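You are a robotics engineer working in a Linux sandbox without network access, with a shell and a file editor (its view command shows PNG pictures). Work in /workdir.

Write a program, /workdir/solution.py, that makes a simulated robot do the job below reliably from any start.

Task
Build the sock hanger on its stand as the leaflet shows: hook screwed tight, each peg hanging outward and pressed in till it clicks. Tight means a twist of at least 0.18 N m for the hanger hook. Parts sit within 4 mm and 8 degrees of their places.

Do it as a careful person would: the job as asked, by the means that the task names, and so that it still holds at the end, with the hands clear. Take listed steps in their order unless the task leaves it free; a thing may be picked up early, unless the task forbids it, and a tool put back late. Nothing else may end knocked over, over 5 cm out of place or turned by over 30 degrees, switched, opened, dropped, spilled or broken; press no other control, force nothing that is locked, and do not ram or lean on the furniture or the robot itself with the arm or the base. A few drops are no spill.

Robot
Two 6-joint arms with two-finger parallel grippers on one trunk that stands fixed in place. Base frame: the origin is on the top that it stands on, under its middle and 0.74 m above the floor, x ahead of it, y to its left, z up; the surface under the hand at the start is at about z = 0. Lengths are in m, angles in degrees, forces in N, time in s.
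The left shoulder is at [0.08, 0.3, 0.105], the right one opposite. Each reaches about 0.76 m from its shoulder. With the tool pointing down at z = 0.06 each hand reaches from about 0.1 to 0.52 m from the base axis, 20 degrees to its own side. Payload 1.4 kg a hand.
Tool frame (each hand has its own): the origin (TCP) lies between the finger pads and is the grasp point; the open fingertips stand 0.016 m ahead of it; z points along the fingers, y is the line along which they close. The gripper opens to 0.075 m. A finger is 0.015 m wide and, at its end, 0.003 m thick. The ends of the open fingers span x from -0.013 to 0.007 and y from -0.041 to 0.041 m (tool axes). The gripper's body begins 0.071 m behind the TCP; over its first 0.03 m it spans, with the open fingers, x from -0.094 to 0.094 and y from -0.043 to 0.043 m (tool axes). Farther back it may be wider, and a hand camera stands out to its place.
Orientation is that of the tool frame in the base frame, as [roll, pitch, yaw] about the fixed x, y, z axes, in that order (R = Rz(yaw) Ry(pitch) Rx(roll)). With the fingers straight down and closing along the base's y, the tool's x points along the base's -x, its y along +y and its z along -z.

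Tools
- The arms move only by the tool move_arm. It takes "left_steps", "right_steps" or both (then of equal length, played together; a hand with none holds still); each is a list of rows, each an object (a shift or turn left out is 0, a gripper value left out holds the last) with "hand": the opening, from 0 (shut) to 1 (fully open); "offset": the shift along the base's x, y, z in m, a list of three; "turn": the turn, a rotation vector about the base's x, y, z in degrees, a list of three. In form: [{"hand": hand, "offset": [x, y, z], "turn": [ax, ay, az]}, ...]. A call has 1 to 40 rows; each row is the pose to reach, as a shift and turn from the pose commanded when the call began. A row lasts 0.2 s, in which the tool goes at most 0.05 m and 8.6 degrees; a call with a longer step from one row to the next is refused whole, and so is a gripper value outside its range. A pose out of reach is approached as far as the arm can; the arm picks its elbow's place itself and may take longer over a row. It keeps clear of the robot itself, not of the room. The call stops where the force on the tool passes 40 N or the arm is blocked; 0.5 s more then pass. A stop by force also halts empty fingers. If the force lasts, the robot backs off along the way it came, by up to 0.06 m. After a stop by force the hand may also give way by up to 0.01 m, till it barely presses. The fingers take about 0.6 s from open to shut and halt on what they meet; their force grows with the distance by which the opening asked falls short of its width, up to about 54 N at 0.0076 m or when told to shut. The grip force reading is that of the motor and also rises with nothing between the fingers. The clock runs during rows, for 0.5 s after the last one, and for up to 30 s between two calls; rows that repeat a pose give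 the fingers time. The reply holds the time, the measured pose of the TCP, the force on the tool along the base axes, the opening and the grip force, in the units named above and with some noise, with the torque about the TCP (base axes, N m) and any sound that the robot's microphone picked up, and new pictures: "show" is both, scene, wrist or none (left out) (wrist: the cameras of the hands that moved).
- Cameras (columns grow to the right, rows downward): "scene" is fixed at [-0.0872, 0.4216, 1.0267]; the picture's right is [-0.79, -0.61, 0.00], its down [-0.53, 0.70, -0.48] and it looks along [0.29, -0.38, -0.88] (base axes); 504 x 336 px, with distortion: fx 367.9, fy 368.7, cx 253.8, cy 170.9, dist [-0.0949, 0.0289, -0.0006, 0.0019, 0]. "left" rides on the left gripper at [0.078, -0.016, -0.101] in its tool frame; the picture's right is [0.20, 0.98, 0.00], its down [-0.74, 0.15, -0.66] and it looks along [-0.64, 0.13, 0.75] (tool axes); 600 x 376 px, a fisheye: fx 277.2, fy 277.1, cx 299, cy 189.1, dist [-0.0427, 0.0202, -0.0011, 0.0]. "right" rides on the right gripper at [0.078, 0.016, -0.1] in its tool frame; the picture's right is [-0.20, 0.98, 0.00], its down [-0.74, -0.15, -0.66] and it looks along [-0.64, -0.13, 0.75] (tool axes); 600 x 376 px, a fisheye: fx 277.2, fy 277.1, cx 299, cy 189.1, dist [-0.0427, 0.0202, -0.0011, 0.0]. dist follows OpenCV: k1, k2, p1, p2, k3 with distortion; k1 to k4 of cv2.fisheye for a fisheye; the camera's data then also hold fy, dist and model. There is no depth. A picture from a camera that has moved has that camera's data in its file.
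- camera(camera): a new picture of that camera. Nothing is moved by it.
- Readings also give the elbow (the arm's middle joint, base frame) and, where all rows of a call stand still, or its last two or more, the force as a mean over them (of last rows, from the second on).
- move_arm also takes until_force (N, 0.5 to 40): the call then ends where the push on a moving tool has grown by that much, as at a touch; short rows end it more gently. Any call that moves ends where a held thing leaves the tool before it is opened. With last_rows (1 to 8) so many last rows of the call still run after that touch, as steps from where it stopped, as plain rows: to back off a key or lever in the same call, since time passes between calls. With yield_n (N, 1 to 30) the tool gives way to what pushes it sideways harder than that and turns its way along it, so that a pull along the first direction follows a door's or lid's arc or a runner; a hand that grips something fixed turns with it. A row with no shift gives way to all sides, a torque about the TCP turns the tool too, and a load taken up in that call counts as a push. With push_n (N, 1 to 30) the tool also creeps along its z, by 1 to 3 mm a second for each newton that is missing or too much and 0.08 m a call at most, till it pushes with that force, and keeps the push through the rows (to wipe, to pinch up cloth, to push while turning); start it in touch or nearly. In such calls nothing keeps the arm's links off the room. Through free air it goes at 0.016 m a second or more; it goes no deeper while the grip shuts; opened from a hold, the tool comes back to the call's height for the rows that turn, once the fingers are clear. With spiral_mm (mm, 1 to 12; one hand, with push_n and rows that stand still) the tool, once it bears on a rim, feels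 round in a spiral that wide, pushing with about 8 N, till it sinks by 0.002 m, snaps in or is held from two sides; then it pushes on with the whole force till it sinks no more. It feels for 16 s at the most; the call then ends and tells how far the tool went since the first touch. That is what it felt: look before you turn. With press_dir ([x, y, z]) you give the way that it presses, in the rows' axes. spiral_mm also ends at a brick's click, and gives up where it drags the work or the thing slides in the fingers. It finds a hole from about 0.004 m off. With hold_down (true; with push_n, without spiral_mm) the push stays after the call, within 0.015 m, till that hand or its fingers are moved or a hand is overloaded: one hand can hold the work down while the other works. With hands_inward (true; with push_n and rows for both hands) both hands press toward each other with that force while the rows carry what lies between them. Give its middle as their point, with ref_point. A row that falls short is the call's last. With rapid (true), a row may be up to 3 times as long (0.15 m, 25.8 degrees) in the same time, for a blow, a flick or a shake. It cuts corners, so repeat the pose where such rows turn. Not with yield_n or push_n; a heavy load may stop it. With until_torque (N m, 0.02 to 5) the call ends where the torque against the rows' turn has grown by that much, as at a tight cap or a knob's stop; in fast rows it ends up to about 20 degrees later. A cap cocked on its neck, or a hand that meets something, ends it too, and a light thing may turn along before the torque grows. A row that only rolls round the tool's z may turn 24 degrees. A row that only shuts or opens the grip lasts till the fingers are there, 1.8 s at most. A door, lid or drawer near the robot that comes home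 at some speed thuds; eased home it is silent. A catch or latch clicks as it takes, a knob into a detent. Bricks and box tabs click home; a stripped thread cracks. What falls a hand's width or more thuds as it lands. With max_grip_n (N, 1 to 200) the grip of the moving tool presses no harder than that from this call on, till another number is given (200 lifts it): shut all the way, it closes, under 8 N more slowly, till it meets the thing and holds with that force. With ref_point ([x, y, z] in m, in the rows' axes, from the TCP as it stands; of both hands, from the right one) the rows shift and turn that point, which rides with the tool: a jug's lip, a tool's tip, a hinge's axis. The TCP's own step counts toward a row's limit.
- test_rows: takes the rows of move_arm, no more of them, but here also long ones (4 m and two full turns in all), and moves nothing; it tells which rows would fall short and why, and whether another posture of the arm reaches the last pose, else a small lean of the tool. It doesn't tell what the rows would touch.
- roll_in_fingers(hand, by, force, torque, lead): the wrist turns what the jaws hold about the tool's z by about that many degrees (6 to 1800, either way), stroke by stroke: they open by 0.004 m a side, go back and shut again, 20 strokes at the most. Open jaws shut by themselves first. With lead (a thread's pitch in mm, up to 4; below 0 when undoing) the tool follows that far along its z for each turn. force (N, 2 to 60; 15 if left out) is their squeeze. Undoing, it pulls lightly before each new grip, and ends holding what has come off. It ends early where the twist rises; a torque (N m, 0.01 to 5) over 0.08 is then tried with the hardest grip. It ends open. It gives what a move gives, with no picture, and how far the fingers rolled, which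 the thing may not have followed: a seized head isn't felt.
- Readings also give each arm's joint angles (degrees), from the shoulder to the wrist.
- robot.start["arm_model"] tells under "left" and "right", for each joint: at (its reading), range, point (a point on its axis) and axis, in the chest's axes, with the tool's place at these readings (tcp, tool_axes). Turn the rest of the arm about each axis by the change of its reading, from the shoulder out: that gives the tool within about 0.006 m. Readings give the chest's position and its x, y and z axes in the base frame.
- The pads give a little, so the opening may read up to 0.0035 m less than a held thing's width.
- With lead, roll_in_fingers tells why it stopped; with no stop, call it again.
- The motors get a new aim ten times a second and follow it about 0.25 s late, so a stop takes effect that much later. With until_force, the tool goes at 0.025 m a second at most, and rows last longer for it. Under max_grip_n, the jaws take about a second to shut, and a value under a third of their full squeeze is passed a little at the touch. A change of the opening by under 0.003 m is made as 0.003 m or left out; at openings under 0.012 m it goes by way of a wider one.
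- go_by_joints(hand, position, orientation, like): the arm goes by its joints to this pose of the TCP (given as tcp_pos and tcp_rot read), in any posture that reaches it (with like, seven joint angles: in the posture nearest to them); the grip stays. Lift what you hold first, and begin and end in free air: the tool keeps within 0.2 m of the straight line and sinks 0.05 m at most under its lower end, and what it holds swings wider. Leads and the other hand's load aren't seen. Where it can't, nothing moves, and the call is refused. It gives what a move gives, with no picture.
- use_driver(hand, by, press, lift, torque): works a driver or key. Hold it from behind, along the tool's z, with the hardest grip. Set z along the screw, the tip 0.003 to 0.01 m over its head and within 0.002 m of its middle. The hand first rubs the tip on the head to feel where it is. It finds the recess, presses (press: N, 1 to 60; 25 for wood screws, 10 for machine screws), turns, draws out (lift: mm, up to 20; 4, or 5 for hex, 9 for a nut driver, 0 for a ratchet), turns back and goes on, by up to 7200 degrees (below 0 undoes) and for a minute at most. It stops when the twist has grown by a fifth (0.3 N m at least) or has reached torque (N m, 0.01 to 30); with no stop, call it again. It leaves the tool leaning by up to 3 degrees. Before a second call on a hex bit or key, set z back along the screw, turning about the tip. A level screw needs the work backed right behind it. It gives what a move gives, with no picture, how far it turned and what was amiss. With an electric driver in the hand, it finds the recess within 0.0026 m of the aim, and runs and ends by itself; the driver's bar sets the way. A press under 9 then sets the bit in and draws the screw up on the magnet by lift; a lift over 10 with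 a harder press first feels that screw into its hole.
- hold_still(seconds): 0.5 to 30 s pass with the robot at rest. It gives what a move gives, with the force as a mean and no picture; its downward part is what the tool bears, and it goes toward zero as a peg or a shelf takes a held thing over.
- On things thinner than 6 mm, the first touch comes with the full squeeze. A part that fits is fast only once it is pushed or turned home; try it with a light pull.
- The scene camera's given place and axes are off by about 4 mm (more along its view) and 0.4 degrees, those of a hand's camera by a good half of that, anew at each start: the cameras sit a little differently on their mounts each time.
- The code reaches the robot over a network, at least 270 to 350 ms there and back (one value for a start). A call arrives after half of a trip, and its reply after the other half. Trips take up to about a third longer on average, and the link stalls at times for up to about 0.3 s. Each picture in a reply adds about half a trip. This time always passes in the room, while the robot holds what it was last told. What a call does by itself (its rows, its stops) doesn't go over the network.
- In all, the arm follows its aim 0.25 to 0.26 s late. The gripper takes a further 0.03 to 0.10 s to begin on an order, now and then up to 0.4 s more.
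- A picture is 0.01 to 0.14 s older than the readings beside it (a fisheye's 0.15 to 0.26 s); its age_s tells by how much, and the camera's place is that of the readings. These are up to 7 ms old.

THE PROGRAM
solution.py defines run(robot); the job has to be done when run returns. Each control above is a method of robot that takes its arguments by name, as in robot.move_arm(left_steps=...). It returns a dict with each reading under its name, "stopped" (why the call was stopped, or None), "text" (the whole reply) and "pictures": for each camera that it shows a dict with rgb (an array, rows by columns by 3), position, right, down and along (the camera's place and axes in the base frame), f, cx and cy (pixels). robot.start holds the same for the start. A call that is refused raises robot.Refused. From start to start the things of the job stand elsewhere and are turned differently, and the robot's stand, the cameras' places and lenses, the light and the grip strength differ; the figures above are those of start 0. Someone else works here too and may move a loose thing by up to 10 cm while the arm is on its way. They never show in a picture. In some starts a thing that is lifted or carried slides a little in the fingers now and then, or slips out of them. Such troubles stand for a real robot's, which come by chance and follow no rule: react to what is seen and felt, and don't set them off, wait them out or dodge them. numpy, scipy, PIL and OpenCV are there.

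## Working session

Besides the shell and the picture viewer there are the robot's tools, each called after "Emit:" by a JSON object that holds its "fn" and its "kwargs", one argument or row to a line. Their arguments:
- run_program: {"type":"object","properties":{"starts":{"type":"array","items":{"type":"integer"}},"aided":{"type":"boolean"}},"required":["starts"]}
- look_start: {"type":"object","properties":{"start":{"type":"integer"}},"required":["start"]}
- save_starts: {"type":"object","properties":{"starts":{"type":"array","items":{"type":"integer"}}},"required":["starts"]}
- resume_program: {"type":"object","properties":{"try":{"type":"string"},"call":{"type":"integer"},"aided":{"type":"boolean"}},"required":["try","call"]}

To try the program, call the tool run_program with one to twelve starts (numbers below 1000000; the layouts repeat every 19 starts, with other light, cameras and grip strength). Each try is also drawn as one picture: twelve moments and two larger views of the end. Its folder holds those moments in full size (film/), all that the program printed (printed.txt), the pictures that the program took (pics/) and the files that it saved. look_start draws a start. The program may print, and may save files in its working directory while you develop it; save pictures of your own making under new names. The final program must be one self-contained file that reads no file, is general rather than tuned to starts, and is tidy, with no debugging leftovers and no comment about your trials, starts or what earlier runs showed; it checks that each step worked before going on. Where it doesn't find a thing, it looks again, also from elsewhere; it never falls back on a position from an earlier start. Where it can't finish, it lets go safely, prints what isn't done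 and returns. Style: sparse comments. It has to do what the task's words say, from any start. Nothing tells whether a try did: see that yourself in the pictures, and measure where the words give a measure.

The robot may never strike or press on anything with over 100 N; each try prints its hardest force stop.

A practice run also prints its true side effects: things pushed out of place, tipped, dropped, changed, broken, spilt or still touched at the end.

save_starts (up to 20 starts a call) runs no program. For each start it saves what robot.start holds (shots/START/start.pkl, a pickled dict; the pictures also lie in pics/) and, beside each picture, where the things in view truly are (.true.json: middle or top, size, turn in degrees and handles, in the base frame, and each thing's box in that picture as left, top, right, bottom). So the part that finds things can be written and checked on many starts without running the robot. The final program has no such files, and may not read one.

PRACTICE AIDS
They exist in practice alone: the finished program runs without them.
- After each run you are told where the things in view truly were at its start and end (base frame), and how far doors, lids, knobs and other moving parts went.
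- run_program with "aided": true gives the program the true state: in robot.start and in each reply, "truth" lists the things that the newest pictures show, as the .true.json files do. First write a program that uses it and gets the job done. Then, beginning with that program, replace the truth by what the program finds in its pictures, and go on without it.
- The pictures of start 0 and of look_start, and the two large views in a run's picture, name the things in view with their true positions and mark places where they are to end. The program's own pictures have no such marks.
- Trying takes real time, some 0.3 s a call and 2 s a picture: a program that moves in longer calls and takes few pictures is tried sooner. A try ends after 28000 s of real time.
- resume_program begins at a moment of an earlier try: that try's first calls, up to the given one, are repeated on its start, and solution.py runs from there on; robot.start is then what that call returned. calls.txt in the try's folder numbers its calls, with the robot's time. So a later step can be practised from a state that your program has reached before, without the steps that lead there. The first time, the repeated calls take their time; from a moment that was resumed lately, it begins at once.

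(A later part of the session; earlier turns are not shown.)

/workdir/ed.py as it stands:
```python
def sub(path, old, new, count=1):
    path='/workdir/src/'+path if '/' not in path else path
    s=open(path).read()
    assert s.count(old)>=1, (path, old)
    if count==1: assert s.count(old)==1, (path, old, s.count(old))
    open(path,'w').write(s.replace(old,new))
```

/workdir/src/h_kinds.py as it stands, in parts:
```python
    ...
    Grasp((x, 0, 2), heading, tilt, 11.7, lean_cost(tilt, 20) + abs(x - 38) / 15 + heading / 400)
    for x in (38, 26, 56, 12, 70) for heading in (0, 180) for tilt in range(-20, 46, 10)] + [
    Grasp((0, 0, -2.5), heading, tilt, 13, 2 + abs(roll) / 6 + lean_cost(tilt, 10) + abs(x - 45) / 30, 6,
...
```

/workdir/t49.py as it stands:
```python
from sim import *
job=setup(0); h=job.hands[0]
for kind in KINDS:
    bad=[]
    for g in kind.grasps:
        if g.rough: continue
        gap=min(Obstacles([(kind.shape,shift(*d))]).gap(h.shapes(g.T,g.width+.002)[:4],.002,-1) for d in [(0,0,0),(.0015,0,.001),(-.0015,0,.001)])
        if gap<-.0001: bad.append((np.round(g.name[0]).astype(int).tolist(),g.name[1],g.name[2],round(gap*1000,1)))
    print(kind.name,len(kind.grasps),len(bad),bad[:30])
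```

```bash
cd /workdir; cat src/n_fasten.py src/o_run.py src/z_dev.py; cat exp/e6.py; cat mock.py
```

```text
# ---------------------------------------------------------------- screwing the hook on, pressing the pegs in

QUARTER = math.pi / 2
WRENCH = [hook_grasp(quarter, 50) for quarter in range(4)]
PITCH = 0.0015
TIGHT = 0.42  # N m as read: the 0.18 asked for, the joints' friction and a margin
PUSHES = [Grasp((0, 0, 0), heading, tilt, 0, lean_cost(tilt, 15), 0,
                shift(*(rot(UP * heading * DEG) @ (0.006 * math.cos(tilt * DEG) * np.sign(tilt + 1), 0, 0.0072))) @ shift(0.001, 0, 0))
          for heading in range(0, 360, 30) for tilt in range(-10, 71, 10)]
HOLDS = [Grasp(rot(UP * (heading + side) * DEG) @ (-27, 0, 3.8), heading, tilt, 0, lean_cost(tilt, 50) + abs(side) / 100, 0)
         for heading in range(0, 360, 15) for side in (0, 50, -50) for tilt in range(30, 81, 10)]


def upright(T):
    return flat(*T[:3, 3], yaw_of(T))


class Fastener(Builder):
    def swing(self, hand):
        """How far to either side of its bearing a hand can swing round the hook."""
        hook = self.filled[HOOKS, 0]
        around = obstacles(self.world, hand, [hook], False)
        for half in range(0, 56, 4):
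            for side in (1, -1):
                T = flat(*hook.T[:3, 3], self.bearing(hand) + side * half * DEG) @ WRENCH[0].T
                if hand.room(T) < 3 * DEG or around.gap(hand.shapes(T, STROKE)) < 0.008:
                    return (half - 4) * DEG
        return 52 * DEG

    @contextlib.contextmanager
    def wrench_hand(self):
        """The hand that gets farthest round the hook; it lets go and rises whatever happens."""
        hand = max(self.hands, key=lambda h: (self.swing(h), h is self.busy))
        self.use(hand)
        try:
            yield hand
        finally:
            hand.send([hand.read])
            hand.grip(STROKE)
            hand.go(self.above(hand, hand.T, 0.02))

    def straddle(self, hand, high, near, check):
        """Puts the open fingers round the hook's ring, heading at most a quarter turn short of high."""
        hook = self.filled[HOOKS, 0]
        heading = high - (high - yaw_of(hook.T)) % QUARTER
        grasp = WRENCH[round((heading - yaw_of(hook.T)) / QUARTER) % 4]
        T, centre = upright(hook.T) @ grasp.T, hook.T[:3, 3]
        if near:
            turn = wrap(heading - heading_of(hand.T))
            reply = hand.sweep(swung(T, centre, -turn), centre, turn, opening=STROKE, picture=check)
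        else:
            reply = self.travel(hand, T, STROKE, check)
        if check:
            self.locate(hand, hook, reply, doubt(1, 1, 1, 1.5, 1.5, 2 if near else 4))
            T = upright(hook.T) @ grasp.T
            hand.settle(T, (1.2, 1.2, 3), tries=2)
        return T, grasp

    def tighten(self, hand, T, grasp, low):
        """Turns on in small steps with the hardest grip. Tells whether the hook took the twist."""
        centre, firm = self.filled[HOOKS, 0].T[:3, 3], 0
        angle = wrap(heading_of(hand.T) - heading_of(T))
        while firm < 2 and angle > wrap(low - heading_of(T)) and hand.opening < grasp.width + 0.004:
            hand.sweep(swung(T, centre, angle), centre, -6 * DEG, opening=0.0)
            angle, firm = angle - 6 * DEG, firm + 1 if hand.torque[2] > TIGHT else 0
        hand.send([hand.read])
        hand.grip(STROKE)
        return firm == 2

    def screw(self):
        """Quarter turns, gripping the ring by its faces and by its rim in turn."""
        hook = self.filled[HOOKS, 0]
        with self.wrench_hand() as hand:
            high = self.bearing(hand) + self.swing(hand)
            low, stiff = high - 100 * DEG, False
            for stroke in range(45):
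                T, grasp = self.straddle(hand, high, stroke > 0, stiff or stroke % 3 == 0)
                before = heading_of(hand.T)
                reply = hand.sweep(T, hook.T[:3, 3], wrap(low - heading_of(T)), opening=grasp.width - 0.004, until_torque=0.3)
                stiff = bool(reply["stopped"]) or hand.torque[2] > 0.3
                tight = stiff and self.tighten(hand, T, grasp, low)
                turned = wrap(heading_of(hand.T) - before)
                hook.T = flat(*hook.T[:2, 3], hook.T[2, 3] + PITCH * turned / (2 * math.pi), yaw_of(hook.T) + turned)
                if tight:
                    self.locate(hand, hook, None, doubt(1, 1, 1.5, 1.5, 1.5, 4))
                    if hook.T[2, 3] > self.place(HOOKS, 0)[2, 3] + 0.003:
                        raise Trouble("the hook is stiff before it is down")
                    hook.fast = True
                    return
        raise Trouble("the hook does not get tight")

    def skew(self):
        """How far the hanger has turned in the play that it has in the stand."""
        heads = [apply(inv(self.world.stand.T) @ arm.T, (0.0905, 0, 0)) for arm in self.world.of(ARMS)]
        return float(np.mean([wrap(math.atan2(y, x), 45 * DEG) for x, y, _ in heads]))

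    def straighten(self):
        """Turns the hanger, by its hook, to the middle of that play."""
        if abs(self.skew()) < 1.0 * DEG:
            return
        with self.wrench_hand() as hand:
            T, grasp = self.straddle(hand, self.bearing(hand) + 45 * DEG, False, True)
            centre, angle = self.filled[HOOKS, 0].T[:3, 3], 0.0
            self.look(hand, hand.grip(grasp.width - 0.003, picture=True))
            for _ in range(4):
                if abs(self.skew()) > 0.6 * DEG and abs(hand.torque[2]) < 0.2:
                    angle -= np.clip(self.skew(), -2 * DEG, 2 * DEG)
                    self.look(hand, hand.go(swung(T, centre, angle), touching=True, picture=True))

    def pushes(self, hand, slot):
        """The ways for a hand to press a peg: cost, grasp, and the shapes and balls of the arm as it does."""
        peg, around, ways = self.filled[PEGS, slot], obstacles(self.world, hand, other=False), []
        far = max(0.0, norm((peg.T[:3, 3] - hand.chain.base)[:2]) - 0.35)
        for grasp in PUSHES:
            T = raised(upright(peg.T) @ grasp.T, 0.003)
            cost = strain(hand, T, 0.0, around, 0.015)
            deep = raised(T, -0.05 - 0.25 * far)
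            if cost is not None and hand.room(deep) > DEG:
                again = sum(1 + (g.name[1] == grasp.name[1]) for h, g in peg.tried if h is hand)
                cost += grasp.cost + 0.3 * abs(hand.chain.solve(T)[5]) + 15 * far + again
                ways.append((cost, grasp, hand.shapes(T, 0.0), np.vstack([hand.balls(raised(T, 0.015)), hand.balls(deep)])))
        return sorted(ways, key=lambda w: w[0])[:24]

    def plan_pressing(self, slots):
        """The hand to press, the pose in which the other holds the hanger down, and a grasp for each slot it is to do."""
        ways = {(hand, slot): self.pushes(hand, slot) for hand in self.hands for slot in slots}
        plans, least = [], dict.fromkeys(slots, math.inf)
        for hand in self.hands:
            holder = self.other(hand)
            around, holds = obstacles(self.world, holder, other=False), []
            for grasp in HOLDS if any(ways[hand, slot] for slot in slots) else ():
                T = self.place(COVERS, 0) @ grasp.T
                cost = strain(holder, raised(T, 0.003), 0.0, around, 0.02)
                if cost is not None:
                    holds.append((cost + grasp.cost, T))
            for cost, T in sorted(holds, key=lambda h: h[0])[:30]:
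                body, balls, chosen = Obstacles(holder.shapes(T, 0.0)), holder.balls(T), {}
                for slot in slots:
                    gaps, liked = [apart(way[3], balls) for way in ways[hand, slot]], 0.04 + 0.02 * len(self.filled[PEGS, slot].tried)
                    near = [(way[0] + 5 * max(0, 1 - gap / liked), *way[1:]) for way, gap in zip(ways[hand, slot], gaps) if gap > 0.01]
                    for way in sorted(near, key=lambda w: w[0]):
                        if body.gap(way[2], 0.031, 0.03) > 0.03:
                            chosen[slot], least[slot] = way, min(least[slot], way[0])
                            break
                plans.append((cost, hand, T, chosen))
        best = -math.inf, None
        for cost, hand, T, chosen in plans:
            good = {slot: way for slot, way in chosen.items() if way[0] < least[slot] + 1.5}
            worth = sum(4 + least[slot] - way[0] for slot, way in good.items()) - cost
            if good and worth > best[0]:
                best = worth, (hand, T, {slot: way[1] for slot, way in good.items()})
        if best[1] is None:
            raise Trouble("no way to press the last pegs")
        return best[1]

    def hold_down(self, hand, T):
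        local = inv(self.place(COVERS, 0)) @ T
        self.look(hand, self.travel(hand, self.above(hand, T, 0.02), 0.0, picture=True))
        T = self.place(COVERS, 0) @ local
        hand.go(raised(T, 0.005))
        hand.bear(T, 4.0)

    def press(self, hand, slot, grasp):
        """Pushes on a peg's block with the shut fingers till it snaps in, or has twice borne far more than that takes."""
        peg = self.filled[PEGS, slot]

        def tool():
            place = self.place(PEGS, slot)
            return flat(*place[:2, 3], max(peg.T[2, 3], place[2, 3] + 0.002), yaw_of(place)) @ grasp.T

        peg.tried.append((hand, grasp))
        self.locate(hand, peg, self.travel(hand, self.above(hand, tool(), 0.018), 0.0, picture=True), SEATED)
        if not self.is_home(peg, slot):
            raise Lost(peg, "does not sit right")
        hand.go(raised(tool(), 0.005))
        hand.settle(raised(tool(), 0.004), (1, 1, 3), apply(inv(grasp.T), (0, 0, 0.0072)), 2)
        snaps = hand.snaps
        try:
            hand.bear(tool(), 30.0)
            borne = hand.force[2] > 30.0
        finally:
            hand.send(hand.steps(hand.read))
            reply = hand.go(self.above(hand, hand.T, 0.02), 0.01, picture=True)
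        peg.fast = hand.snaps > snaps or (borne and peg.borne)
        peg.borne = borne
        self.look(hand, reply)

    def press_pegs(self):
        """One hand holds the hanger down, or it would tip; the other presses the pegs that it gets at."""
        hand, hold, grasps = self.plan_pressing([slot for slot in range(PEGS.count) if not self.filled[PEGS, slot].fast])
        holder = self.other(hand)
        self.use(holder)
        try:
            self.hold_down(holder, hold)
            for slot in sorted(grasps, key=lambda slot: wrap(yaw_of(self.place(PEGS, slot)) - heading_of(hold))):
                self.press(hand, slot, grasps[slot])
        finally:
            holder.go(self.above(holder, holder.T, 0.025), 0.01)
        self.use(holder)
        if not all(self.filled[PEGS, slot].fast for slot in grasps):
            raise Trouble("a peg did not click")


# ---------------------------------------------------------------- the whole job

class Job(Fastener):
    def __init__(self, robot):
        super().__init__(robot)
        self.ready = self.straight = False
        self.hunts = 0

    def begin(self):
        self.survey()
        if len(self.world.fixtures()) < 3:
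            raise Trouble("the stand, the leaflet or the peg rack can't be found")
        for hand in self.hands:
            self.park(hand)
        for hand in self.hands:
            self.use(hand)
            self.get_bearings(hand)
        self.ready = True

    def to_do(self):
        """What is left, in the leaflet's order: words, action and arguments."""
        steps = [] if self.ready else [("finding the parts", self.begin)]
        for kind in KINDS:
            if self.empty(kind):
                steps.append((f"placing {len(self.empty(kind))} {kind.name}(s)", self.step, kind))
            loose = kind.count - sum(t.fast for t in self.world.of(kind))
            if kind is HOOKS and loose:
                steps.append(("tightening the hook", self.screw))
            if kind is PEGS and loose:
                steps.append((f"pressing {loose} peg(s) in", self.press_pegs))
        return steps if self.straight else steps + [("straightening the hanger", self.finish)]

    def finish(self):
        self.straighten()
        self.straight = True

    def recover(self):
        """Frees the hands and looks for what is missing."""
        for hand in self.hands:
            if hand.thing:
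                self.put_aside(hand)
        if self.ready and self.world.missing() and self.hunts < 3:
            self.hunt((self.world.lost or [self.world.stand])[-1].middle())
            self.hunts = self.hunts + 1 if self.world.missing() else 0

    def work(self):
        failures = 0
        for _ in range(90):
            if not self.to_do() or failures > 8:
                return
            try:
                self.recover()
                _, action, *args = self.to_do()[0]
                action(*args)
                failures = 0
            except Trouble as trouble:
                failures += 1
                print(f"Setback: {trouble}.")
                if isinstance(trouble, Lost):
                    self.world.lose(trouble.thing)
                    self.hunts = 0

    def leave(self):
        """Sets down whatever is held and takes the hands away."""
        for hand in sorted(self.hands, key=lambda h: h is not self.busy):
            for _ in range(3):
                with contextlib.suppress(Trouble):
                    if hand.thing:
                        self.put_aside(hand)
                    self.park(hand)
                    break
            if hand.thing:
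                with contextlib.suppress(Trouble):
                    hand.go(raised(hand.T, -lowest([(hand.thing.shape, hand.T @ hand.thing.T)])), 0.005, True, until_force=6)
                hand.grip(STROKE)
                with contextlib.suppress(Trouble):
                    hand.go(self.above(hand, hand.T, 0.06))


def run(robot):
    job = Job(robot)
    for hand in job.hands:
        hand.find_fingers(robot.start)
    try:
        job.work()
    finally:
        job.leave()
    left = [step[0] for step in job.to_do()]
    print("Not done: " + ", ".join(left) + "." if left else "The sock hanger is built.")


# ================================================================ DEV ONLY
import pickle, time, os, traceback
np.set_printoptions(suppress=True, linewidth=200, precision=2)
CALLS = [0]
T0 = time.time()
def mm(v): return np.round(np.asarray(v) * 1000, 1)
def six(d): return np.round(np.asarray(d) / UNITS, 1)
def log(*a): print('[%d]' % CALLS[0], *a, flush=True)
class Proxy:
    def __init__(self, robot): self.r = robot; self.start = robot.start; self.Refused = robot.Refused; self.last = robot.start; self.truth = None
    def __getattr__(self, name):
        f = getattr(self.r, name)
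        def call(**kw):
            CALLS[0] += 1
            r = f(**kw); self.last = r
            extra = [l for l in r['text'].split('\n') if not l.startswith(('time', 'left_', 'right_', 'chest', 'left joints', 'right joints', 'head pan'))]
            if (extra or r['stopped']) and name != 'camera': log('   ', name, 'stopped:', r['stopped'], extra)
            if r.get('truth'): self.truth = r['truth']
            return r
        return call
def thing_name(t): return t.kind.name if t.kind else {STAND: 'stand', RACK: 'rack', LEAFLET: 'leaf'}[t.shape]
_look = Skills.look
def dev_look(self, hand, *a, **kw):
    t0 = time.time(); bodies = _look(self, hand, *a, **kw); view, eye = self.seen
    log('look', hand.name, 'eye', six(eye.off()), ' '.join('%s%s:%.2f/%d%s' % ('*' if b.held else '', thing_name(t), b.score, b.seen, str(six(b.off())).replace('  ', ' ') if (b.held or (t.kind and not t.built and t.racked is None)) else '') for t, b in bodies.items() if b.seen), '%.1fs' % (time.time() - t0))
    im = cv2.resize(view.rgb[:, :, ::-1], None, fx=2, fy=2, interpolation=cv2.INTER_CUBIC)
    m = cv2.resize(view.free, None, fx=2, fy=2, interpolation=cv2.INTER_NEAREST) == 0
    im[m] = im[m] * 0.8 + 25
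    bl = [Body(t.shape, t.T) for t in self.world.standing() if t not in bodies]
    for b, parts in zip(bodies.values(), edge_points(view, eye, list(bodies.values()), bl)):
        for p in parts:
            for u, v in p[2]: cv2.circle(im, (int((u * 2 + .5) * 16), int((v * 2 + .5) * 16)), 10, (255, 0, 255) if b.held else (0, 0, 255), -1, cv2.LINE_AA, 4)
    os.makedirs('ov', exist_ok=True); cv2.imwrite('ov/%04d_%s.jpg' % (CALLS[0], hand.name), im[::-1, ::-1], [1, 85])
    pickle.dump((hand.name, hand.mount, hand.width(), hand.q, hand.lash, hand.read, eye.T, eye.prior, [(thing_name(t), b.T, b.held, b.score, b.seen, t.built) for t, b in bodies.items()]), open('ov/%04d.pkl' % CALLS[0], 'wb'))
    return bodies
Skills.look = dev_look
def singletons():
    out = {}
    for k, v in globals().items():
        if isinstance(v, (Shape, Kind)) or (isinstance(v, type) and v.__module__ == Shape.__module__): out[k] = v
    return out
def save(job, name):
    S = {id(v): k for k, v in singletons().items()}; S[id(job.robot)] = 'ROBOT'; memo = {}
    def enc(o):
        if id(o) in S: return ('@', S[id(o)])
        if type(o).__module__ == Shape.__module__:
            if id(o) not in memo:
                memo[id(o)] = None; memo[id(o)] = (type(o).__name__, {k: enc(v) for k, v in o.__dict__.items() if k != 'seen'})
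            return ('#', id(o))
        if isinstance(o, (list, tuple)): return ('L' if isinstance(o, list) else 'T', [enc(v) for v in o])
        if isinstance(o, dict): return ('D', [(enc(k), enc(v)) for k, v in o.items()])
        return ('=', o)
    root = enc(job)
    pickle.dump((root, memo, CALLS[0]), open('ck_%04d.pkl' % CALLS[0], 'wb')); log('CHECKPOINT', name, 'real %.0fs' % (time.time() - T0), 'sim', job.robot.last.get('time'))
def load(path, robot):
    root, memo, n = pickle.load(open(path, 'rb')); S = singletons(); S['ROBOT'] = robot
    objs = {k: object.__new__(S[c]) for k, (c, _) in memo.items()}
    def dec(o):
        t, v = o
        return S[v] if t == '@' else objs[v] if t == '#' else [dec(x) for x in v] if t == 'L' else tuple(dec(x) for x in v) if t == 'T' else {dec(a): dec(b) for a, b in v} if t == 'D' else v
    for k, (c, d) in memo.items(): objs[k].__dict__.update({a: dec(b) for a, b in d.items()})
    CALLS[0] = n
    return dec(root)
def state(hand, T=None, point=(0, 0, 0), tag=''):
    log(tag, hand.name, 'pos', mm(apply(hand.T, point)), 'miss', mm(hand.miss(T, point)) if T is not None else '', 'rot', six(between(T, hand.T))[3:] if T is not None else '', 'F', hand.force, 'M', hand.torque, 'open', mm(hand.opening), 'room %.0f' % (hand.chain.room(hand.q) / DEG))
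def wrap_method(cls, name, after=None, before=None):
    f = getattr(cls, name)
    def g(self, *a, **k):
        if before: before(self, *a, **k)
        r = f(self, *a, **k)
        if after: after(self, r, *a, **k)
        return r
    setattr(cls, name, g)
def gname(g): return '%s/%d/%d' % (np.round(g.name[0]).astype(int).tolist(), g.name[1], g.name[2])
def brief(T): return '%s yaw %.1f tilt %.1f' % (mm(T[:3, 3]), yaw_of(T) / DEG, tilt_of(T) / DEG)
wrap_method(Planner, 'next_move', lambda s, r, *a: log('PLAN', s.kind.name, mm(r[0].middle()), r[1].name, gname(r[2]), 'slot', r[3], '' if r[4] is None else 'RELAY ' + brief(r[4])))
wrap_method(Builder, 'proud', lambda s, r, hand, place: log('   part off', six(between(place, hand.T @ hand.thing.T)), 'tip %.1f' % (r * 1000), 'F', hand.force, 'M', hand.torque, 'lag', six(between(hand.sent, hand.read))[:3]))
wrap_method(Builder, 'release', lambda s, r, *a: log('   released', r.kind.name, brief(r.T)))
wrap_method(Hand, 'wiggle', before=lambda s, *a, **k: log('   wiggle'))
def joints(hand, tag):
    q = hand.chain.solve(hand.sent); q0 = hand.chain.solve(hand.read)
    log(tag, 'true', mm(hand.T[:3, 3]), 'lag', mm(hand.read[:3, 3] - hand.sent[:3, 3]), np.round(rotvec(hand.read[:3, :3] @ hand.sent[:3, :3].T) / DEG, 1), 'dq', None if q is None or q0 is None else np.round((q0 - q) / DEG, 2), 'F', hand.force, 'M', hand.torque)
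# the final program with logging
def after_home(s,r,t,slot):
    d=between(s.place(t.kind,slot),t.T)
    if norm(d[:3])<0.02: log('   HOME?',t.kind.name,slot,six(d),r)
wrap_method(Builder,'is_home',after_home)
wrap_method(Hand,'take',lambda s,r,t,g,T: log('   took',t.kind.name,six(between(g.T,inv(T))),'open',mm(s.opening)))
_fh=Skills.follow_held
def fh(s,view,eye,hand,others):
    b=hand.thing.taken; r=_fh(s,view,eye,hand,others)
    if hand.thing.taken is not b: log('   SLID',six(between(inv(b),inv(hand.thing.taken))),'%.2f'%r.score)
    return r
Skills.follow_held=fh
_go=Hand.go; BEAR=[None]
def go(s,T,*a,**k):
    r=_go(s,T,*a,**k)
    if BEAR[0] is not None: log('   bear',s.name,'depth',mm(BEAR[0][2,3]-T[2,3]),'miss',mm(s.miss(BEAR[0])),'F',s.force)
    return r
Hand.go=go
_bear=Hand.bear
def bear(s,T,f):
    BEAR[0]=T
    try: _bear(s,T,f)
    finally: BEAR[0]=None
Hand.bear=bear
wrap_method(Hand,'sweep',lambda s,r,T,c,a,**k: a<0 and log('   sweep %.0f'%(a/DEG),'Mz',s.torque[2],'open',mm(s.opening),'F',s.force))
wrap_method(Fastener,'straddle',lambda s,r,*a: log('STROKE',gname(r[1]),'z',mm(s.filled[HOOKS,0].T[2,3]-s.place(HOOKS,0)[2,3])))
wrap_method(Fastener,'tighten',lambda s,r,*a: log('TIGHTEN',r))
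wrap_method(Fastener,'skew',lambda s,r: log('SKEW %.2f'%(r/DEG),'Mz',s.busy.torque[2]))
wrap_method(Fastener,'plan_pressing',lambda s,r,*a: log('PRESS',r[0].name,{k:gname(g) for k,g in r[2].items()},'hold',mm(r[1][:3,3]-s.world.stand.T[:3,3]),round(heading_of(r[1])/DEG),round(180-tilt_of(r[1])/DEG)))
wrap_method(Fastener,'press',lambda s,r,h,slot,g: log('PRESSED',slot,s.filled[PEGS,slot].fast))
wrap_method(World,'add',before=lambda s,t: log('   ADD',t.kind.name,brief(t.T),'sure %.2f'%t.sure,'askew' if t.askew else ''))
wrap_method(World,'lose',before=lambda s,t: log('LOSE',t.kind.name,brief(t.T)))
STAGE=[None]
def stage(job):
    t=job.to_do(); name=t[0][0].translate({ord(c):None for c in '0123456789'}) if t else 'end'
    if name!=STAGE[0]:
        STAGE[0]=name; save(job,name)
        if job.ready and job.empty(HUBS):
            for t in job.world.fixtures()+job.world.things: log('  ',thing_name(t),mm(t.middle()),round(yaw_of(t.T)/DEG),round(t.sure,2))
wrap_method(Job,'recover',before=stage)
def ended(job,r):
    save(job,'end'); log('stand',brief(job.world.stand.T))
    for (k,s),t in job.filled.items(): log('  ',k.name,s,brief(t.T))
wrap_method(Job,'leave',ended)
_run=run
def run(robot): _run(Proxy(robot))
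# kinematic stand-in for the robot, to catch Python errors and planning dead ends
from sim import *
exec(open('/workdir/src/z_dev.py').read()); Skills.look=_look
_save=save; save=lambda *a:None
exec(open('/workdir/exp/e6.py').read())
class Mock:
    class Refused(Exception): pass
    def __init__(s,k):
        s.start=shot(k); s.job=None; s.state=dict(s.start); s.cmd={}; s.turned=0; s.rows=0; s.calls=0; s.floor={}
    def camera(s,camera): return s.state
    def move_arm(s,show=None,until_torque=None,until_force=None,**kw):
        (key,rows),=kw.items(); name=key[:-6]; hand=s.job.hands[name=='right']; assert 0<len(rows)<=40
        T0=s.cmd.get(name,hand.sent); prev=T0; st=dict(s.state); st['stopped']=None; st['text']='time'; s.rows+=len(rows)+2.5; s.calls+=1
        if until_torque and s.turned>=5: rows=rows[:2]; st['stopped']='torque'
        for r in rows:
            T=pose(T0[:3,3]+r['offset'],rot(np.array(r['turn'])*DEG)@T0[:3,:3]); d=between(prev,T)
            if norm(d[:3])>0.05 or norm(d[3:])>8.6*DEG: raise s.Refused('step %s'%six(d))
            prev=T
        s.cmd[name]=T; F=0
        if BEAR[0] is not None and T[2,3]<BEAR[0][2,3]:
            F=(BEAR[0][2,3]-T[2,3])*600; T=raised(T,BEAR[0][2,3]-T[2,3])
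            if F>19: st['text']='heard: snap'
        if hand.thing and SEAT[0] is not None:
            P=T@hand.thing.T; G=SEAT[0](); low=G[2,3]+hand.thing.kind.proud*.8
            if P[2,3]<low and norm((P-G)[:2,3])<.006: T=raised(T,low-P[2,3])
        q=hand.chain.solve(T); assert q is not None
        if hand.chain.room(q)<0: log('OUT OF RANGE',name,np.round(q/DEG))
        J=np.array(st[name+'_joint angles'],float); J[hand.chain.use]=q/DEG; st[name+'_joint angles']=J
        st[name+'_tcp_pos']=T[:3,3]; st[name+'_tcp_rot']=Rotation.from_matrix(T[:3,:3]).as_euler('xyz',degrees=True); st[name+'_force']=[0,0,F]
        if 'hand' in rows[-1]: st[name+'_grip_width']=max(rows[-1]['hand']*STROKE,WIDTH[0])
        s.turned+=until_torque is not None
        st[name+'_torque']=[0,0,0.5 if s.turned>5 and s.job.filled[HOOKS,0].fast==False else 0]
        s.state=st; return st
WIDTH=[0]; SEAT=[None]
wrap_method(Builder,'seat',before=lambda s,h,p: SEAT.__setitem__(0,p))
_pick=Skills.pick
def pick(s,hand,thing,grasp): WIDTH[0]=grasp.width-0.001; _pick(s,hand,thing,grasp)
Skills.pick=pick
wrap_method(Hand,'let_go',lambda s,r: WIDTH.__setitem__(0,0))
def look(s,hand,reply=None,focus=None,spread=None):
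    if not focus: return {}
    if focus.kind is HOOKS and focus.built and s.robot.r.turned>5: focus.T[2,3]=s.place(HOOKS,0)[2,3]
    b=focus.body(SEATED); b.score,b.seen=1,100
    return {focus:b}
Skills.look=look
if __name__=='__main__':
  for k in map(int,sys.argv[1:]):
    j0=setup(k); m=Mock(k); job=Job(Proxy(m)); m.job=job; w=job.world
    w.__dict__.update({a:b for a,b in j0.world.__dict__.items() if a!='hands'})
    for h in job.hands: job.park(h)
    job.ready=True; t0=time.time()
    _skew=Fastener.skew
    job.skew=lambda: (_skew(job),2*DEG)[1]
    job.work(); job.leave(); print('RESULT',k,[t[0] for t in job.to_do()],m.calls,'calls',m.rows*0.2,'s',round(time.time()-t0))
```

```bash
cd /workdir; cat src/c_view.py src/d_fit.py; cat sim.py ed.py; python3 t49.py | grep ^arm
```

```text
# ---------------------------------------------------------------- pictures

class View:
    """One picture with its lens; T is where its camera is read to be."""

    def __init__(self, pic):
        self.rgb = np.ascontiguousarray(pic["rgb"])
        self.T = pose(pic["position"], square_up(np.array([pic["right"], pic["down"], pic["along"]]).T))
        self.f = np.array([pic["f"], pic.get("fy", pic["f"])], float)
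        self.c = np.array([pic["cx"], pic["cy"]], float)
        self.k = np.r_[np.array(pic.get("dist", []), float), np.zeros(5)][:5]
        self.fisheye = pic.get("model") == "fisheye"
        self.h, self.w = self.rgb.shape[:2]
        self.soft = cv2.GaussianBlur(self.rgb.astype(np.float32), (0, 0), 0.7)
        self.free = np.zeros((self.h, self.w), np.uint8)
        self.free[2:-2, 2:-2] = 1
        if self.fisheye:
            v, u = np.mgrid[:self.h, :self.w]
            self.free[np.hypot(u - self.c[0], v - self.c[1]) > 0.48 * self.w] = 0
        self.cache = {}

    def project(self, X):
        k = self.k
        if self.fisheye:
            r = np.hypot(X[..., 0], X[..., 1]) + 1e-12
            th = np.minimum(np.arctan2(r, X[..., 2]), 1.6)
            t2 = th * th
            g = th * (1 + t2 * (k[0] + t2 * (k[1] + t2 * (k[2] + t2 * k[3])))) / r
            return X[..., :2] * g[..., None] * self.f + self.c
        z = np.maximum(X[..., 2], 1e-3)
        a, b = np.clip(X[..., 0] / z, -1.5, 1.5), np.clip(X[..., 1] / z, -1.5, 1.5)
        r2 = a * a + b * b
        g = 1 + r2 * (k[0] + r2 * (k[1] + r2 * k[4]))
        x = a * g + 2 * k[2] * a * b + k[3] * (r2 + 2 * a * a)
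        y = b * g + k[2] * (r2 + 2 * b * b) + 2 * k[3] * a * b
        return np.stack([x, y], -1) * self.f + self.c

    def rays(self, uv):
        m = (np.atleast_2d(np.array(uv, float)) - self.c) / self.f
        k = self.k
        if self.fisheye:
            rd = norm(m, axis=1) + 1e-12
            th = rd.copy()
            for _ in range(8):
                t2 = th * th
                th = rd / (1 + t2 * (k[0] + t2 * (k[1] + t2 * (k[2] + t2 * k[3]))))
            return np.c_[m * (np.sin(th) / rd)[:, None], np.cos(th)]
        x = m.copy()
        for _ in range(12):
            x += m - (self.project(np.c_[x, np.ones(len(x))]) - self.c) / self.f
        x = np.c_[x, np.ones(len(x))]
        return x / norm(x, axis=1)[:, None]

    def on_level(self, C, uv, z):
        d = self.rays(uv) @ C[:3, :3].T
        return C[:3, 3] + d * ((z - C[2, 3]) / np.minimum(d[:, 2], -0.05))[:, None]

    def sample(self, image, uv):
        m = np.ascontiguousarray(uv, np.float32)
        shape = m.shape[:-1]
        m = m.reshape(-1, 2)
        n = len(m)
        if n == 0:
            return np.zeros(shape + image.shape[2:], np.float32)
        m = np.vstack([m, np.zeros((-n % 512, 2), np.float32)]).reshape(-1, 512, 2)
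        out = cv2.remap(image, m, None, cv2.INTER_LINEAR, borderMode=cv2.BORDER_REPLICATE)
        return out.reshape((-1,) + image.shape[2:])[:n].reshape(shape + image.shape[2:])

    def is_free(self, uv):
        u = np.clip(np.rint(uv[..., 0]), 0, self.w - 1).astype(int)
        v = np.clip(np.rint(uv[..., 1]), 0, self.h - 1).astype(int)
        return self.free[v, u] > 0

    def cover(self, placed, grow=0):
        """The pixels that shapes (placed in the camera's frame) take up."""
        mask = np.zeros((self.h, self.w), np.uint8)
        for shape, T in placed:
            for ribs in shape.ribs:
                X = apply(T, ribs)
                X = X[X[:, 2] > (0.0 if self.fisheye else 0.05)]
                if len(X) > 2:
                    cv2.fillConvexPoly(mask, cv2.convexHull(np.rint(self.project(X) * 8).astype(np.int32)), 1, shift=3)
        return cv2.dilate(mask, np.ones((2 * grow + 1, 2 * grow + 1))) > 0

    def colour(self, name):
        """How much each pixel has the named colour, from 0 to 1."""
        if name not in self.cache:
            r, g, b = np.log(self.soft + 6).transpose(2, 0, 1)
            if name == "teal":
                m = np.minimum((g - r - 0.10) / 0.3, (g - b + 0.24) / 0.1)
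            elif name == "blue":
                m = np.minimum((b - r - 0.15) / 0.3, (b - g - 0.14) / 0.1)
            elif name == "yellow":
                hue = g - b - 1.9 * (r - g)
                wood = hue[(r - g > 0.1) & (g - b > 0.15) & (g - b < 0.6) & (self.free > 0)]
                hue -= np.median(wood) if len(wood) > 2000 else -0.1
                m = np.minimum.reduce([(hue - 0.08) / 0.2, (g - b - 0.35) / 0.15, (r - g + 0.02) / 0.1])
            else:
                m = np.ones_like(r)
            self.cache[name] = np.clip(m, 0, 1).astype(np.float32)
        return self.cache[name]

    def edge_pixels(self):
        if "edges" not in self.cache:
            I = 20 * np.sqrt(cv2.GaussianBlur(self.soft, (0, 0), 0.6) + 25)
            gx, gy = cv2.Sobel(I, cv2.CV_32F, 1, 0), cv2.Sobel(I, cv2.CV_32F, 0, 1)
            best = np.argmax(gx * gx + gy * gy, axis=2)[..., None]
            gx, gy = (np.take_along_axis(g, best, 2)[..., 0] for g in (gx, gy))
            on = cv2.Canny(gx.astype(np.int16), gy.astype(np.int16), 13, 22, L2gradient=True) > 0
            self.cache["edges"] = on, np.arctan2(gy, gx)
        return self.cache["edges"][0]

    def edge_distance(self, colour):
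        """Distance to the nearest edge pixel, for each of eight edge directions, stacked in rows."""
        if ("distance", colour) not in self.cache:
            on, angle = self.edge_pixels() & (self.free > 0), self.cache["edges"][1]
            if colour:
                on = on & (cv2.dilate(self.colour(colour), np.ones((3, 3))) > 0.5)
            maps = []
            for k in range(8):
                like = on & (np.abs(wrap(angle - k * math.pi / 8, math.pi)) < 20 * DEG)
                maps.append(np.minimum(cv2.distanceTransform((~like).astype(np.uint8), cv2.DIST_L2, 3), 40))
            self.cache["distance", colour] = np.vstack(maps)
        return self.cache["distance", colour]

    def edge_peaks(self, uv, normal, reach, colour):
        """For each point the strongest edges along its normal: offsets (px) and strengths (0 to 1)."""
        s = np.arange(-reach - 1.5, reach + 1.6, 0.5)
        line = uv[:, None] + s[None, :, None] * normal[:, None]
        tangent = np.c_[-normal[:, 1], normal[:, 0]][:, None]
        rows = [self.sample(self.soft, line + t * tangent) for t in (-1.2, 0, 1.2)]
        I = sum(rows) / 3
        level = (I[:, 2:] + I[:, :-2]).mean(2) / 2 + 25
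        across = norm(I[:, 2:] - I[:, :-2], axis=2)
        sideways = norm(rows[2] - rows[0], axis=2)[:, 1:-1] / 2.4
        size = across / np.sqrt(level * 100)
        mid, lo, hi = across[:, 1:-1], across[:, :-2], across[:, 2:]
        peak = (mid >= lo) & (mid > hi) & (mid > 1.3 * sideways[:, 1:-1]) & self.is_free(line[:, 2:-2])
        strength = np.clip((size[:, 1:-1] - 0.022) / 0.10, 0, 1) ** 0.7 * peak
        if colour:
            own = self.sample(self.colour(colour), line)
            own = np.pad(own, ((0, 0), (2, 2)), mode="edge")
            strength = strength * np.maximum(own[:, :-8], own[:, 8:])
        offset = s[2:-2] + 0.25 * (lo - hi) / np.minimum(lo - 2 * mid + hi, -1e-6)
        best = np.argsort(-strength, axis=1)[:, :4]
        return np.take_along_axis(offset, best, 1), np.take_along_axis(strength, best, 1)


def visible(view, shape, T, others=()):
    """Edge samples of a shape at T (camera frame) that show: indices, pixels and image normals."""
    Ti = inv(T)
    i = np.flatnonzero(shape.facing(Ti[:3, 3]))
    X = apply(T, shape.P[i])
    keep = view.is_free(view.project(X)) & (X[:, 2] > 0.005)
    i, X = i[keep], X[keep]
    keep = ~shape.hides(Ti[:3, 3], shape.P[i])
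    centre = apply(T, shape.middle)
    for other, To in others:
        there = apply(To, other.middle)
        s = min(1.0, max(0.0, there @ centre / (centre @ centre)))
        if keep.any() and norm(there - s * centre) < other.radius + shape.radius:
            Oi = inv(To)
            keep[keep] = ~other.hides(Oi[:3, 3], apply(Oi, X[keep]))
    i, X = i[keep], X[keep]
    uv = view.project(X)
    t = view.project(X + 1e-4 * shape.along[i] @ T[:3, :3].T) - uv
    length = norm(t, axis=1) + 1e-12
    keep = length > 0.25e-4 * view.f[0] / norm(X, axis=1)
    normal = np.c_[-t[:, 1], t[:, 0]] / length[:, None]
    return i[keep], uv[keep], normal[keep]



# ---------------------------------------------------------------- fitting shapes to pictures

RANDOM = np.random.default_rng(1)
UNITS = np.array([MM, MM, MM, DEG, DEG, DEG])


def doubt(*sigma):
    return np.diag((np.array(sigma, float) * UNITS) ** 2)


class Body:
    """Shapes that move as one. T is in the base frame, or in the camera's if held; cov is its doubt at the pivot."""

    def __init__(self, shapes, T, cov=None, held=False, pivot=np.eye(4), weight=1.0):
        self.shapes = [(shapes, np.eye(4))] if isinstance(shapes, Shape) else list(shapes)
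        self.T, self.prior, self.cov, self.pivot = T.copy(), T.copy(), cov, pivot
        self.held, self.weight = held, weight
        self.score, self.seen, self.left = 0.0, 0, cov

    def moved(self, d):
        return nudge(self.T @ self.pivot, d) @ inv(self.pivot)

    def off(self):
        return between(self.prior @ self.pivot, self.T @ self.pivot)

    def placed(self, eye):
        T = self.T if self.held else inv(eye.T) @ self.T
        return [(s, T @ L) for s, L in self.shapes]


def edge_points(view, eye, bodies, blockers=()):
    """For each body and each of its shapes the visible samples: points, directions, pixels, normals, shape."""
    placed = [b.placed(eye) for b in list(bodies) + list(blockers)]
    everything = [p for group in placed for p in group]
    out = []
    for body, group in zip(bodies, placed):
        parts = []
        for (shape, L), here in zip(body.shapes, group):
            i, uv, normal = visible(view, shape, here[1], [p for p in everything if p is not here])
            if len(i):
                parts.append((apply(L, shape.P[i]), shape.along[i] @ L[:3, :3].T, uv, normal, shape))
        out.append(parts)
    return out


def batch_poses(D):
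    T = np.tile(np.eye(4), (len(D), 1, 1))
    T[:, :3, :3], T[:, :3, 3] = Rotation.from_rotvec(D[:, 3:]).as_matrix(), D[:, :3]
    return T


def nearness(view, M, P, along, colour, width):
    """For each of the poses M (camera frame), how many of the samples lie on like edges of the picture."""
    Rt = M[:, :3, :3].transpose(0, 2, 1).astype(np.float32)
    X = P.astype(np.float32) @ Rt + M[:, None, :3, 3].astype(np.float32)
    uv = view.project(X)
    t = view.project(X + 1e-3 * along.astype(np.float32) @ Rt) - uv
    layer = np.rint(np.arctan2(t[..., 0], -t[..., 1]) * 8 / math.pi).astype(int) % 8
    u = np.clip(np.rint(uv[..., 0]), 0, view.w - 1).astype(int)
    v = np.clip(np.rint(uv[..., 1]), 0, view.h - 1).astype(int)
    d = view.edge_distance(colour)[layer * view.h + v, u]
    return np.where(view.free[v, u] > 0, 1 / (1 + (d / width) ** 2), 0.35).sum(1)


def search(view, eye, bodies, free, blockers=(), cov=None, count=250, rounds=9, blur=6.0):
    """Moves one body, or the eye, within its doubt to where the shapes' edges lie on the picture's."""
    cov = free.cov if cov is None else cov
    spread, stiff = np.linalg.cholesky(cov), inv(cov)
    use = [b for b in bodies if b is free or (free is eye and not b.held)]
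    rest = [b for b in bodies if b not in use] + list(blockers)
    score = 0.0
    for k in range(rounds):
        if k % 3 == 0:
            found = [(b, p) for b, parts in zip(use, edge_points(view, eye, use, rest)) for p in parts]
            total = sum(len(p[0]) for _, p in found)
            if total < 8:
                return 0.0
            stride = 1 + total // 260
            found = [(b, p[0][::stride], p[1][::stride], p[4].colour) for b, p in found]
        D = RANDOM.standard_normal((count * (3 if k == 0 else 1), 6)) @ spread.T
        D[0] = 0
        trial = free.T @ free.pivot @ batch_poses(D) @ inv(free.pivot)
        width = blur * (1.3 / blur) ** (k / (rounds - 1))
        gain, n = 0.0, 0
        for body, P, along, colour in found:
            M = inv(trial) @ body.T if free is eye else trial if body.held else inv(eye.T) @ trial
            gain, n = gain + body.weight * nearness(view, M, P, along, colour, width), n + body.weight * len(P)
        away = free.off() + D
        best = np.argsort(0.003 * ((away @ stiff) * away).sum(1) - gain / n)[:max(8, count // 20)]
        free.T, score = trial[best[0]], gain[best[0]] / n
        E = D[best] - D[best[0]]
        spread = np.linalg.cholesky(0.55 * E.T @ E / len(E) + 0.2 * spread @ spread.T + 1e-14 * np.eye(6))
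    return score


def refine(view, eye, bodies, blockers=(), reaches=(4, 3, 2)):
    """Least squares on the edges, for the eye and every body that has a doubt. Sets their score, seen and left."""
    free = [b for b in [eye] + list(bodies) if b.cov is not None]
    slot = {id(b): slice(6 * k, 6 * k + 6) for k, b in enumerate(free)}
    stiff = block_diag(*[inv(b.cov) for b in free])
    for reach in reaches:
        groups = []
        for body, parts in zip(bodies, edge_points(view, eye, bodies, blockers)):
            body.score, body.seen = 0.0, sum(len(p[0]) for p in parts)
            if parts:
                peaks = [view.edge_peaks(p[2], p[3], reach, p[4].colour) for p in parts]
                groups.append([body] + [np.vstack([p[j] for p in parts]) for j in (0, 2, 3)]
                              + [np.vstack([p[j] for p in peaks]) for j in (0, 1)])
        for width in np.geomspace(0.7 * reach, max(0.7, 0.25 * reach), 4):
            H, g = stiff, -stiff @ np.concatenate([b.off() for b in free])
            for body, P, uv0, normal, offset, strength in groups:
                M = body.T if body.held else inv(eye.T) @ body.T
                X = apply(M, P)
                uv = view.project(X)
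                r = offset - ((uv - uv0) * normal).sum(1)[:, None]
                w = strength / (1 + (r / width) ** 2) ** 2
                pick = np.argmax(w, axis=1)[:, None]
                r, w, s = (np.take_along_axis(a, pick, 1)[:, 0] for a in (r, w, strength))
                body.score = float(np.mean(np.minimum(1, 2.5 * s) / (1 + (r / 0.9) ** 4)))
                slope = np.stack([((view.project(X + e) - uv) * normal).sum(1) for e in 1e-6 * np.eye(3)], 1) / 1e-6
                J = np.zeros((len(X), len(stiff)))
                for b, F, sign in ((body, M @ body.pivot, 1), (eye, eye.pivot, -1)):
                    if b.cov is not None and not (b is eye and body.held):
                        local = slope @ F[:3, :3]
                        J[:, slot[id(b)]] = sign * np.c_[local, np.cross(apply(inv(F), X), local)]
                w = w * body.weight * np.minimum(1, (0.16 / norm(X, axis=1)) ** 2)
                H, g = H + J.T @ (J * w[:, None]), g + J.T @ (w * r)
            step = np.linalg.solve(H, g)
            for b in free:
                b.T = b.moved(step[slot[id(b)]])
    cov = inv(H)
    for b in free:
        b.left = cov[slot[id(b)], slot[id(b)]]
    return sum(b.score * b.seen for b in bodies) / max(sum(b.seen for b in bodies), 1)
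from lib import *
class R: pass
FIX=pickle.load(open('/workdir/fix.pkl','rb'))
def setup(k,upto=None):
    """A Job with the world taken from the truth; kinds in upto are built."""
    r=R(); r.start=shot(k); job=Job(r); w=job.world
    S,L=FIX[k]; w.stand,w.leaflet=Thing(STAND,S),Thing(LEAFLET,L); w.sides=S[1,3]+np.array([-.71,.62])
    for t in truths(k):
        T=flat(*t['centre'][:2],0,t['yaw']*DEG)
        if t['name']=='hanger arm': w.things.append(Thing(ARM,T@shift(-.0458,0,0),ARMS))
        if t['name']=='hanger hub': w.things.append(Thing(HUB,T,HUBS))
        if t['name']=='hub cover': w.things.append(Thing(COVER,T,COVERS))
        if t['name']=='hanger hook': w.rack=Thing(RACK,raised(T,.008)@inv(HOOK_ON_RACK))
    w.things += [Thing(PEG, w.rack.T @ L, PEGS) for L in PEGS_IN_RACK] + [Thing(HOOK, w.rack.T @ HOOK_ON_RACK, HOOKS)]
    for kind in upto or ():
        for s,t in enumerate(w.of(kind)[:kind.count]):
            t.T=job.place(kind,s); t.slot=s
    return job
def sub(path, old, new, count=1):
    path='/workdir/src/'+path if '/' not in path else path
    s=open(path).read()
    assert s.count(old)>=1, (path, old)
    if count==1: assert s.count(old)==1, (path, old, s.count(old))
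    open(path,'w').write(s.replace(old,new))
arm 214 7 [([70, 0, 2], 0, 10, -0.9), ([70, 0, 2], 180, 30, -1.5), ([70, 0, 2], 0, 0, -1.7), ([70, 0, 2], 180, 40, -1.5), ([70, 0, 2], 0, -10, -1.7), ([56, 0, 2], 0, -20, -1.1), ([70, 0, 2], 0, -20, -1.7)]
```

```bash
cd /workdir; cat > _e.py <<'E'
from ed import sub
sub('h_kinds.py','for x in (38, 26, 56, 12, 70) for heading in (0, 180) for tilt in range(-20, 46, 10)] + [',
 'for x in (38, 26, 52, 12, 64) for heading in (0, 180) for tilt in range(-20, 46, 10) if x < 60 or heading or tilt >= 0] + [')
E
python3 _e.py; python3 build.py exp/e6.py; python3 undef.py; python3 t49.py | grep ^arm; grep -n "bones\|ARMS_APART" -r src exp/e6.py mock.py; (python3 mock.py 9 7 16 18 11 3 14 13 0 1 > o1.txt 2>&1 &); python3 mock.py 2 4 5 6 8 10 12 15 17 > o2.txt 2>&1; sleep 20; grep -h "RESULT\|Setback\|RELAY\|Error\|OUT OF" o1.txt o2.txt | cut -c1-200
```

```text
2409 lines
undefined set()
unknown attrs set()
unused {'CK', 'truth', 'state'}
arm 212 0 []
[94] PLAN arm [223.  191.    7.2] left [0, 0, -2]/0/20 slot 1 RELAY [237.1 274.7   0. ] yaw -60.0 tilt 0.0
[119] PLAN arm [149.  318.    7.2] left [12, 0, 2]/180/-20 slot 5 RELAY [217.  315.1   0. ] yaw -80.0 tilt 0.0
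RESULT 9 [] 436 calls 806.0 s 68
Setback: the arm lies otherwise than it seemed.
Setback: the arm lies otherwise than it seemed.
Setback: the arm lies otherwise than it seemed.
Setback: the arm lies otherwise than it seemed.
Setback: the arm lies otherwise than it seemed.
Setback: the arm lies otherwise than it seemed.
Setback: the arm lies otherwise than it seemed.
Setback: the arm lies otherwise than it seemed.
Setback: the arm lies otherwise than it seemed.
RESULT 7 ['placing 1 arm(s)', 'placing 1 cover(s)', 'placing 1 hook(s)', 'tightening the hook', 'placing 8 peg(s)', 'pressing 8 peg(s) in', 'straightening the hanger'] 120 calls 246.8 s 16
[663] PLAN arm [171.  284.    7.2] left [26, 0, 2]/180/-10 slot 5 RELAY [282.9 274.7   0. ] yaw -120.0 tilt 0.0
RESULT 16 [] 423 calls 772.3000000000001 s 49
[1075] PLAN arm [163.  348.    7.2] left [12, 0, 2]/180/-20 slot 1 RELAY [237.1 160.3   0. ] yaw 60.0 tilt 0.0
[1104] PLAN arm [552.  365.    7.2] left [0, 0, -2]/180/5 slot 2 RELAY [443.  184.3   0. ] yaw 160.0 tilt 0.0
RESULT 18 [] 441 calls 823.1 s 52
RESULT 11 [] 410 calls 759.6 s 62
RESULT 3 [] 411 calls 768.5 s 57
RESULT 14 [] 410 calls 751.0 s 43
[2757] PLAN arm [573.  620.    7.2] left [0, 0, -2]/0/5 slot 1 RELAY [424.2 515.    0. ] yaw 0.0 tilt 0.0
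RESULT 13 [] 397 calls 715.1 s 44
RESULT 2 [] 379 calls 682.5 s 48
RESULT 4 [] 410 calls 762.4000000000001 s 40
RESULT 5 [] 410 calls 754.4000000000001 s 46
RESULT 6 [] 424 calls 787.4000000000001 s 44
RESULT 8 [] 410 calls 758.6 s 45
RESULT 10 [] 411 calls 755.5 s 52
[2550] PLAN arm [337.  438.    7.2] left [38, 0, 2]/180/0 slot 3 RELAY [294.9 509.4   0. ] yaw -40.0 tilt 0.0
RESULT 12 [] 398 calls 725.0 s 61
RESULT 15 [] 410 calls 753.8000000000001 s 50
RESULT 17 [] 424 calls 787.2 s 41
```

```bash
cd /workdir; grep -h "RESULT" o1.txt o2.txt | cut -c1-120; grep -n "PLAN\|Setback" o1.txt | sed -n 20,50p | cut -c1-160
```

```text
RESULT 9 [] 436 calls 806.0 s 68
RESULT 7 ['placing 1 arm(s)', 'placing 1 cover(s)', 'placing 1 hook(s)', 'tightening the hook', 'placing 8 peg(s)', 'pre
RESULT 16 [] 423 calls 772.3000000000001 s 49
RESULT 18 [] 441 calls 823.1 s 52
RESULT 11 [] 410 calls 759.6 s 62
RESULT 3 [] 411 calls 768.5 s 57
RESULT 14 [] 410 calls 751.0 s 43
RESULT 13 [] 397 calls 715.1 s 44
RESULT 0 [] 410 calls 765.0 s 61
RESULT 1 [] 411 calls 760.5 s 42
RESULT 2 [] 379 calls 682.5 s 48
RESULT 4 [] 410 calls 762.4000000000001 s 40
RESULT 5 [] 410 calls 754.4000000000001 s 46
RESULT 6 [] 424 calls 787.4000000000001 s 44
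RESULT 8 [] 410 calls 758.6 s 45
RESULT 10 [] 411 calls 755.5 s 52
RESULT 12 [] 398 calls 725.0 s 61
RESULT 15 [] 410 calls 753.8000000000001 s 50
RESULT 17 [] 424 calls 787.2 s 41
183:[273] PLAN peg [ 296.7 -229.5   41.9] right [3, 0, 2]/180/25 slot 4 
191:[287] PLAN peg [243.9  69.8  89. ] left [17, 0, 2]/180/25 slot 2 
199:[301] PLAN peg [ 244.2 -299.7   41.9] right [3, 0, 2]/180/25 slot 4 
207:[315] PLAN peg [243.9  69.8  89. ] left [17, 0, 2]/180/25 slot 3 
215:[329] PLAN peg [ 194.2 -297.9   41.9] right [3, 0, 2]/180/25 slot 4 
344:[438] PLAN hub [ 249. -476.   31.] right [0, 0, 34]/30/25 slot 0 
352:[451] PLAN arm [445.  224.    7.2] left [38, 0, 2]/0/30 slot 6 
360:[465] PLAN arm [390.  192.    7.2] left [38, 0, 2]/0/40 slot 1 
368:[478] PLAN arm [505.  369.    7.2] left [38, 0, 2]/0/30 slot 7 
376:[491] PLAN arm [258.  227.    7.2] left [38, 0, 2]/0/30 slot 0 
384:[504] PLAN arm [397.  358.    7.2] left [38, 0, 2]/180/20 slot 4 
392:[517] PLAN arm [320.  250.    7.2] left [38, 0, 2]/180/20 slot 3 
400:[530] PLAN arm [231.  383.    7.2] left [38, 0, 2]/180/20 slot 2 
408:[543] PLAN arm [165.  336.    7.2] right [64, 0, 2]/180/40 slot 5 
409:Setback: the arm lies otherwise than it seemed.
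410:[546] PLAN arm [165.  336.    7.2] right [64, 0, 2]/180/40 slot 5 
411:Setback: the arm lies otherwise than it seemed.
412:[547] PLAN arm [165.  336.    7.2] right [64, 0, 2]/180/40 slot 5 
413:Setback: the arm lies otherwise than it seemed.
414:[548] PLAN arm [165.  336.    7.2] right [64, 0, 2]/180/40 slot 5 
415:Setback: the arm lies otherwise than it seemed.
416:[549] PLAN arm [165.  336.    7.2] right [64, 0, 2]/180/40 slot 5 
417:Setback: the arm lies otherwise than it seemed.
418:[550] PLAN arm [165.  336.    7.2] right [64, 0, 2]/180/40 slot 5 
419:Setback: the arm lies otherwise than it seemed.
420:[551] PLAN arm [165.  336.    7.2] right [64, 0, 2]/180/40 slot 5 
421:Setback: the arm lies otherwise than it seemed.
422:[552] PLAN arm [165.  336.    7.2] right [64, 0, 2]/180/40 slot 5 
423:Setback: the arm lies otherwise than it seemed.
424:[553] PLAN arm [165.  336.    7.2] right [64, 0, 2]/180/40 slot 5 
425:Setback: the arm lies otherwise than it seemed.
```

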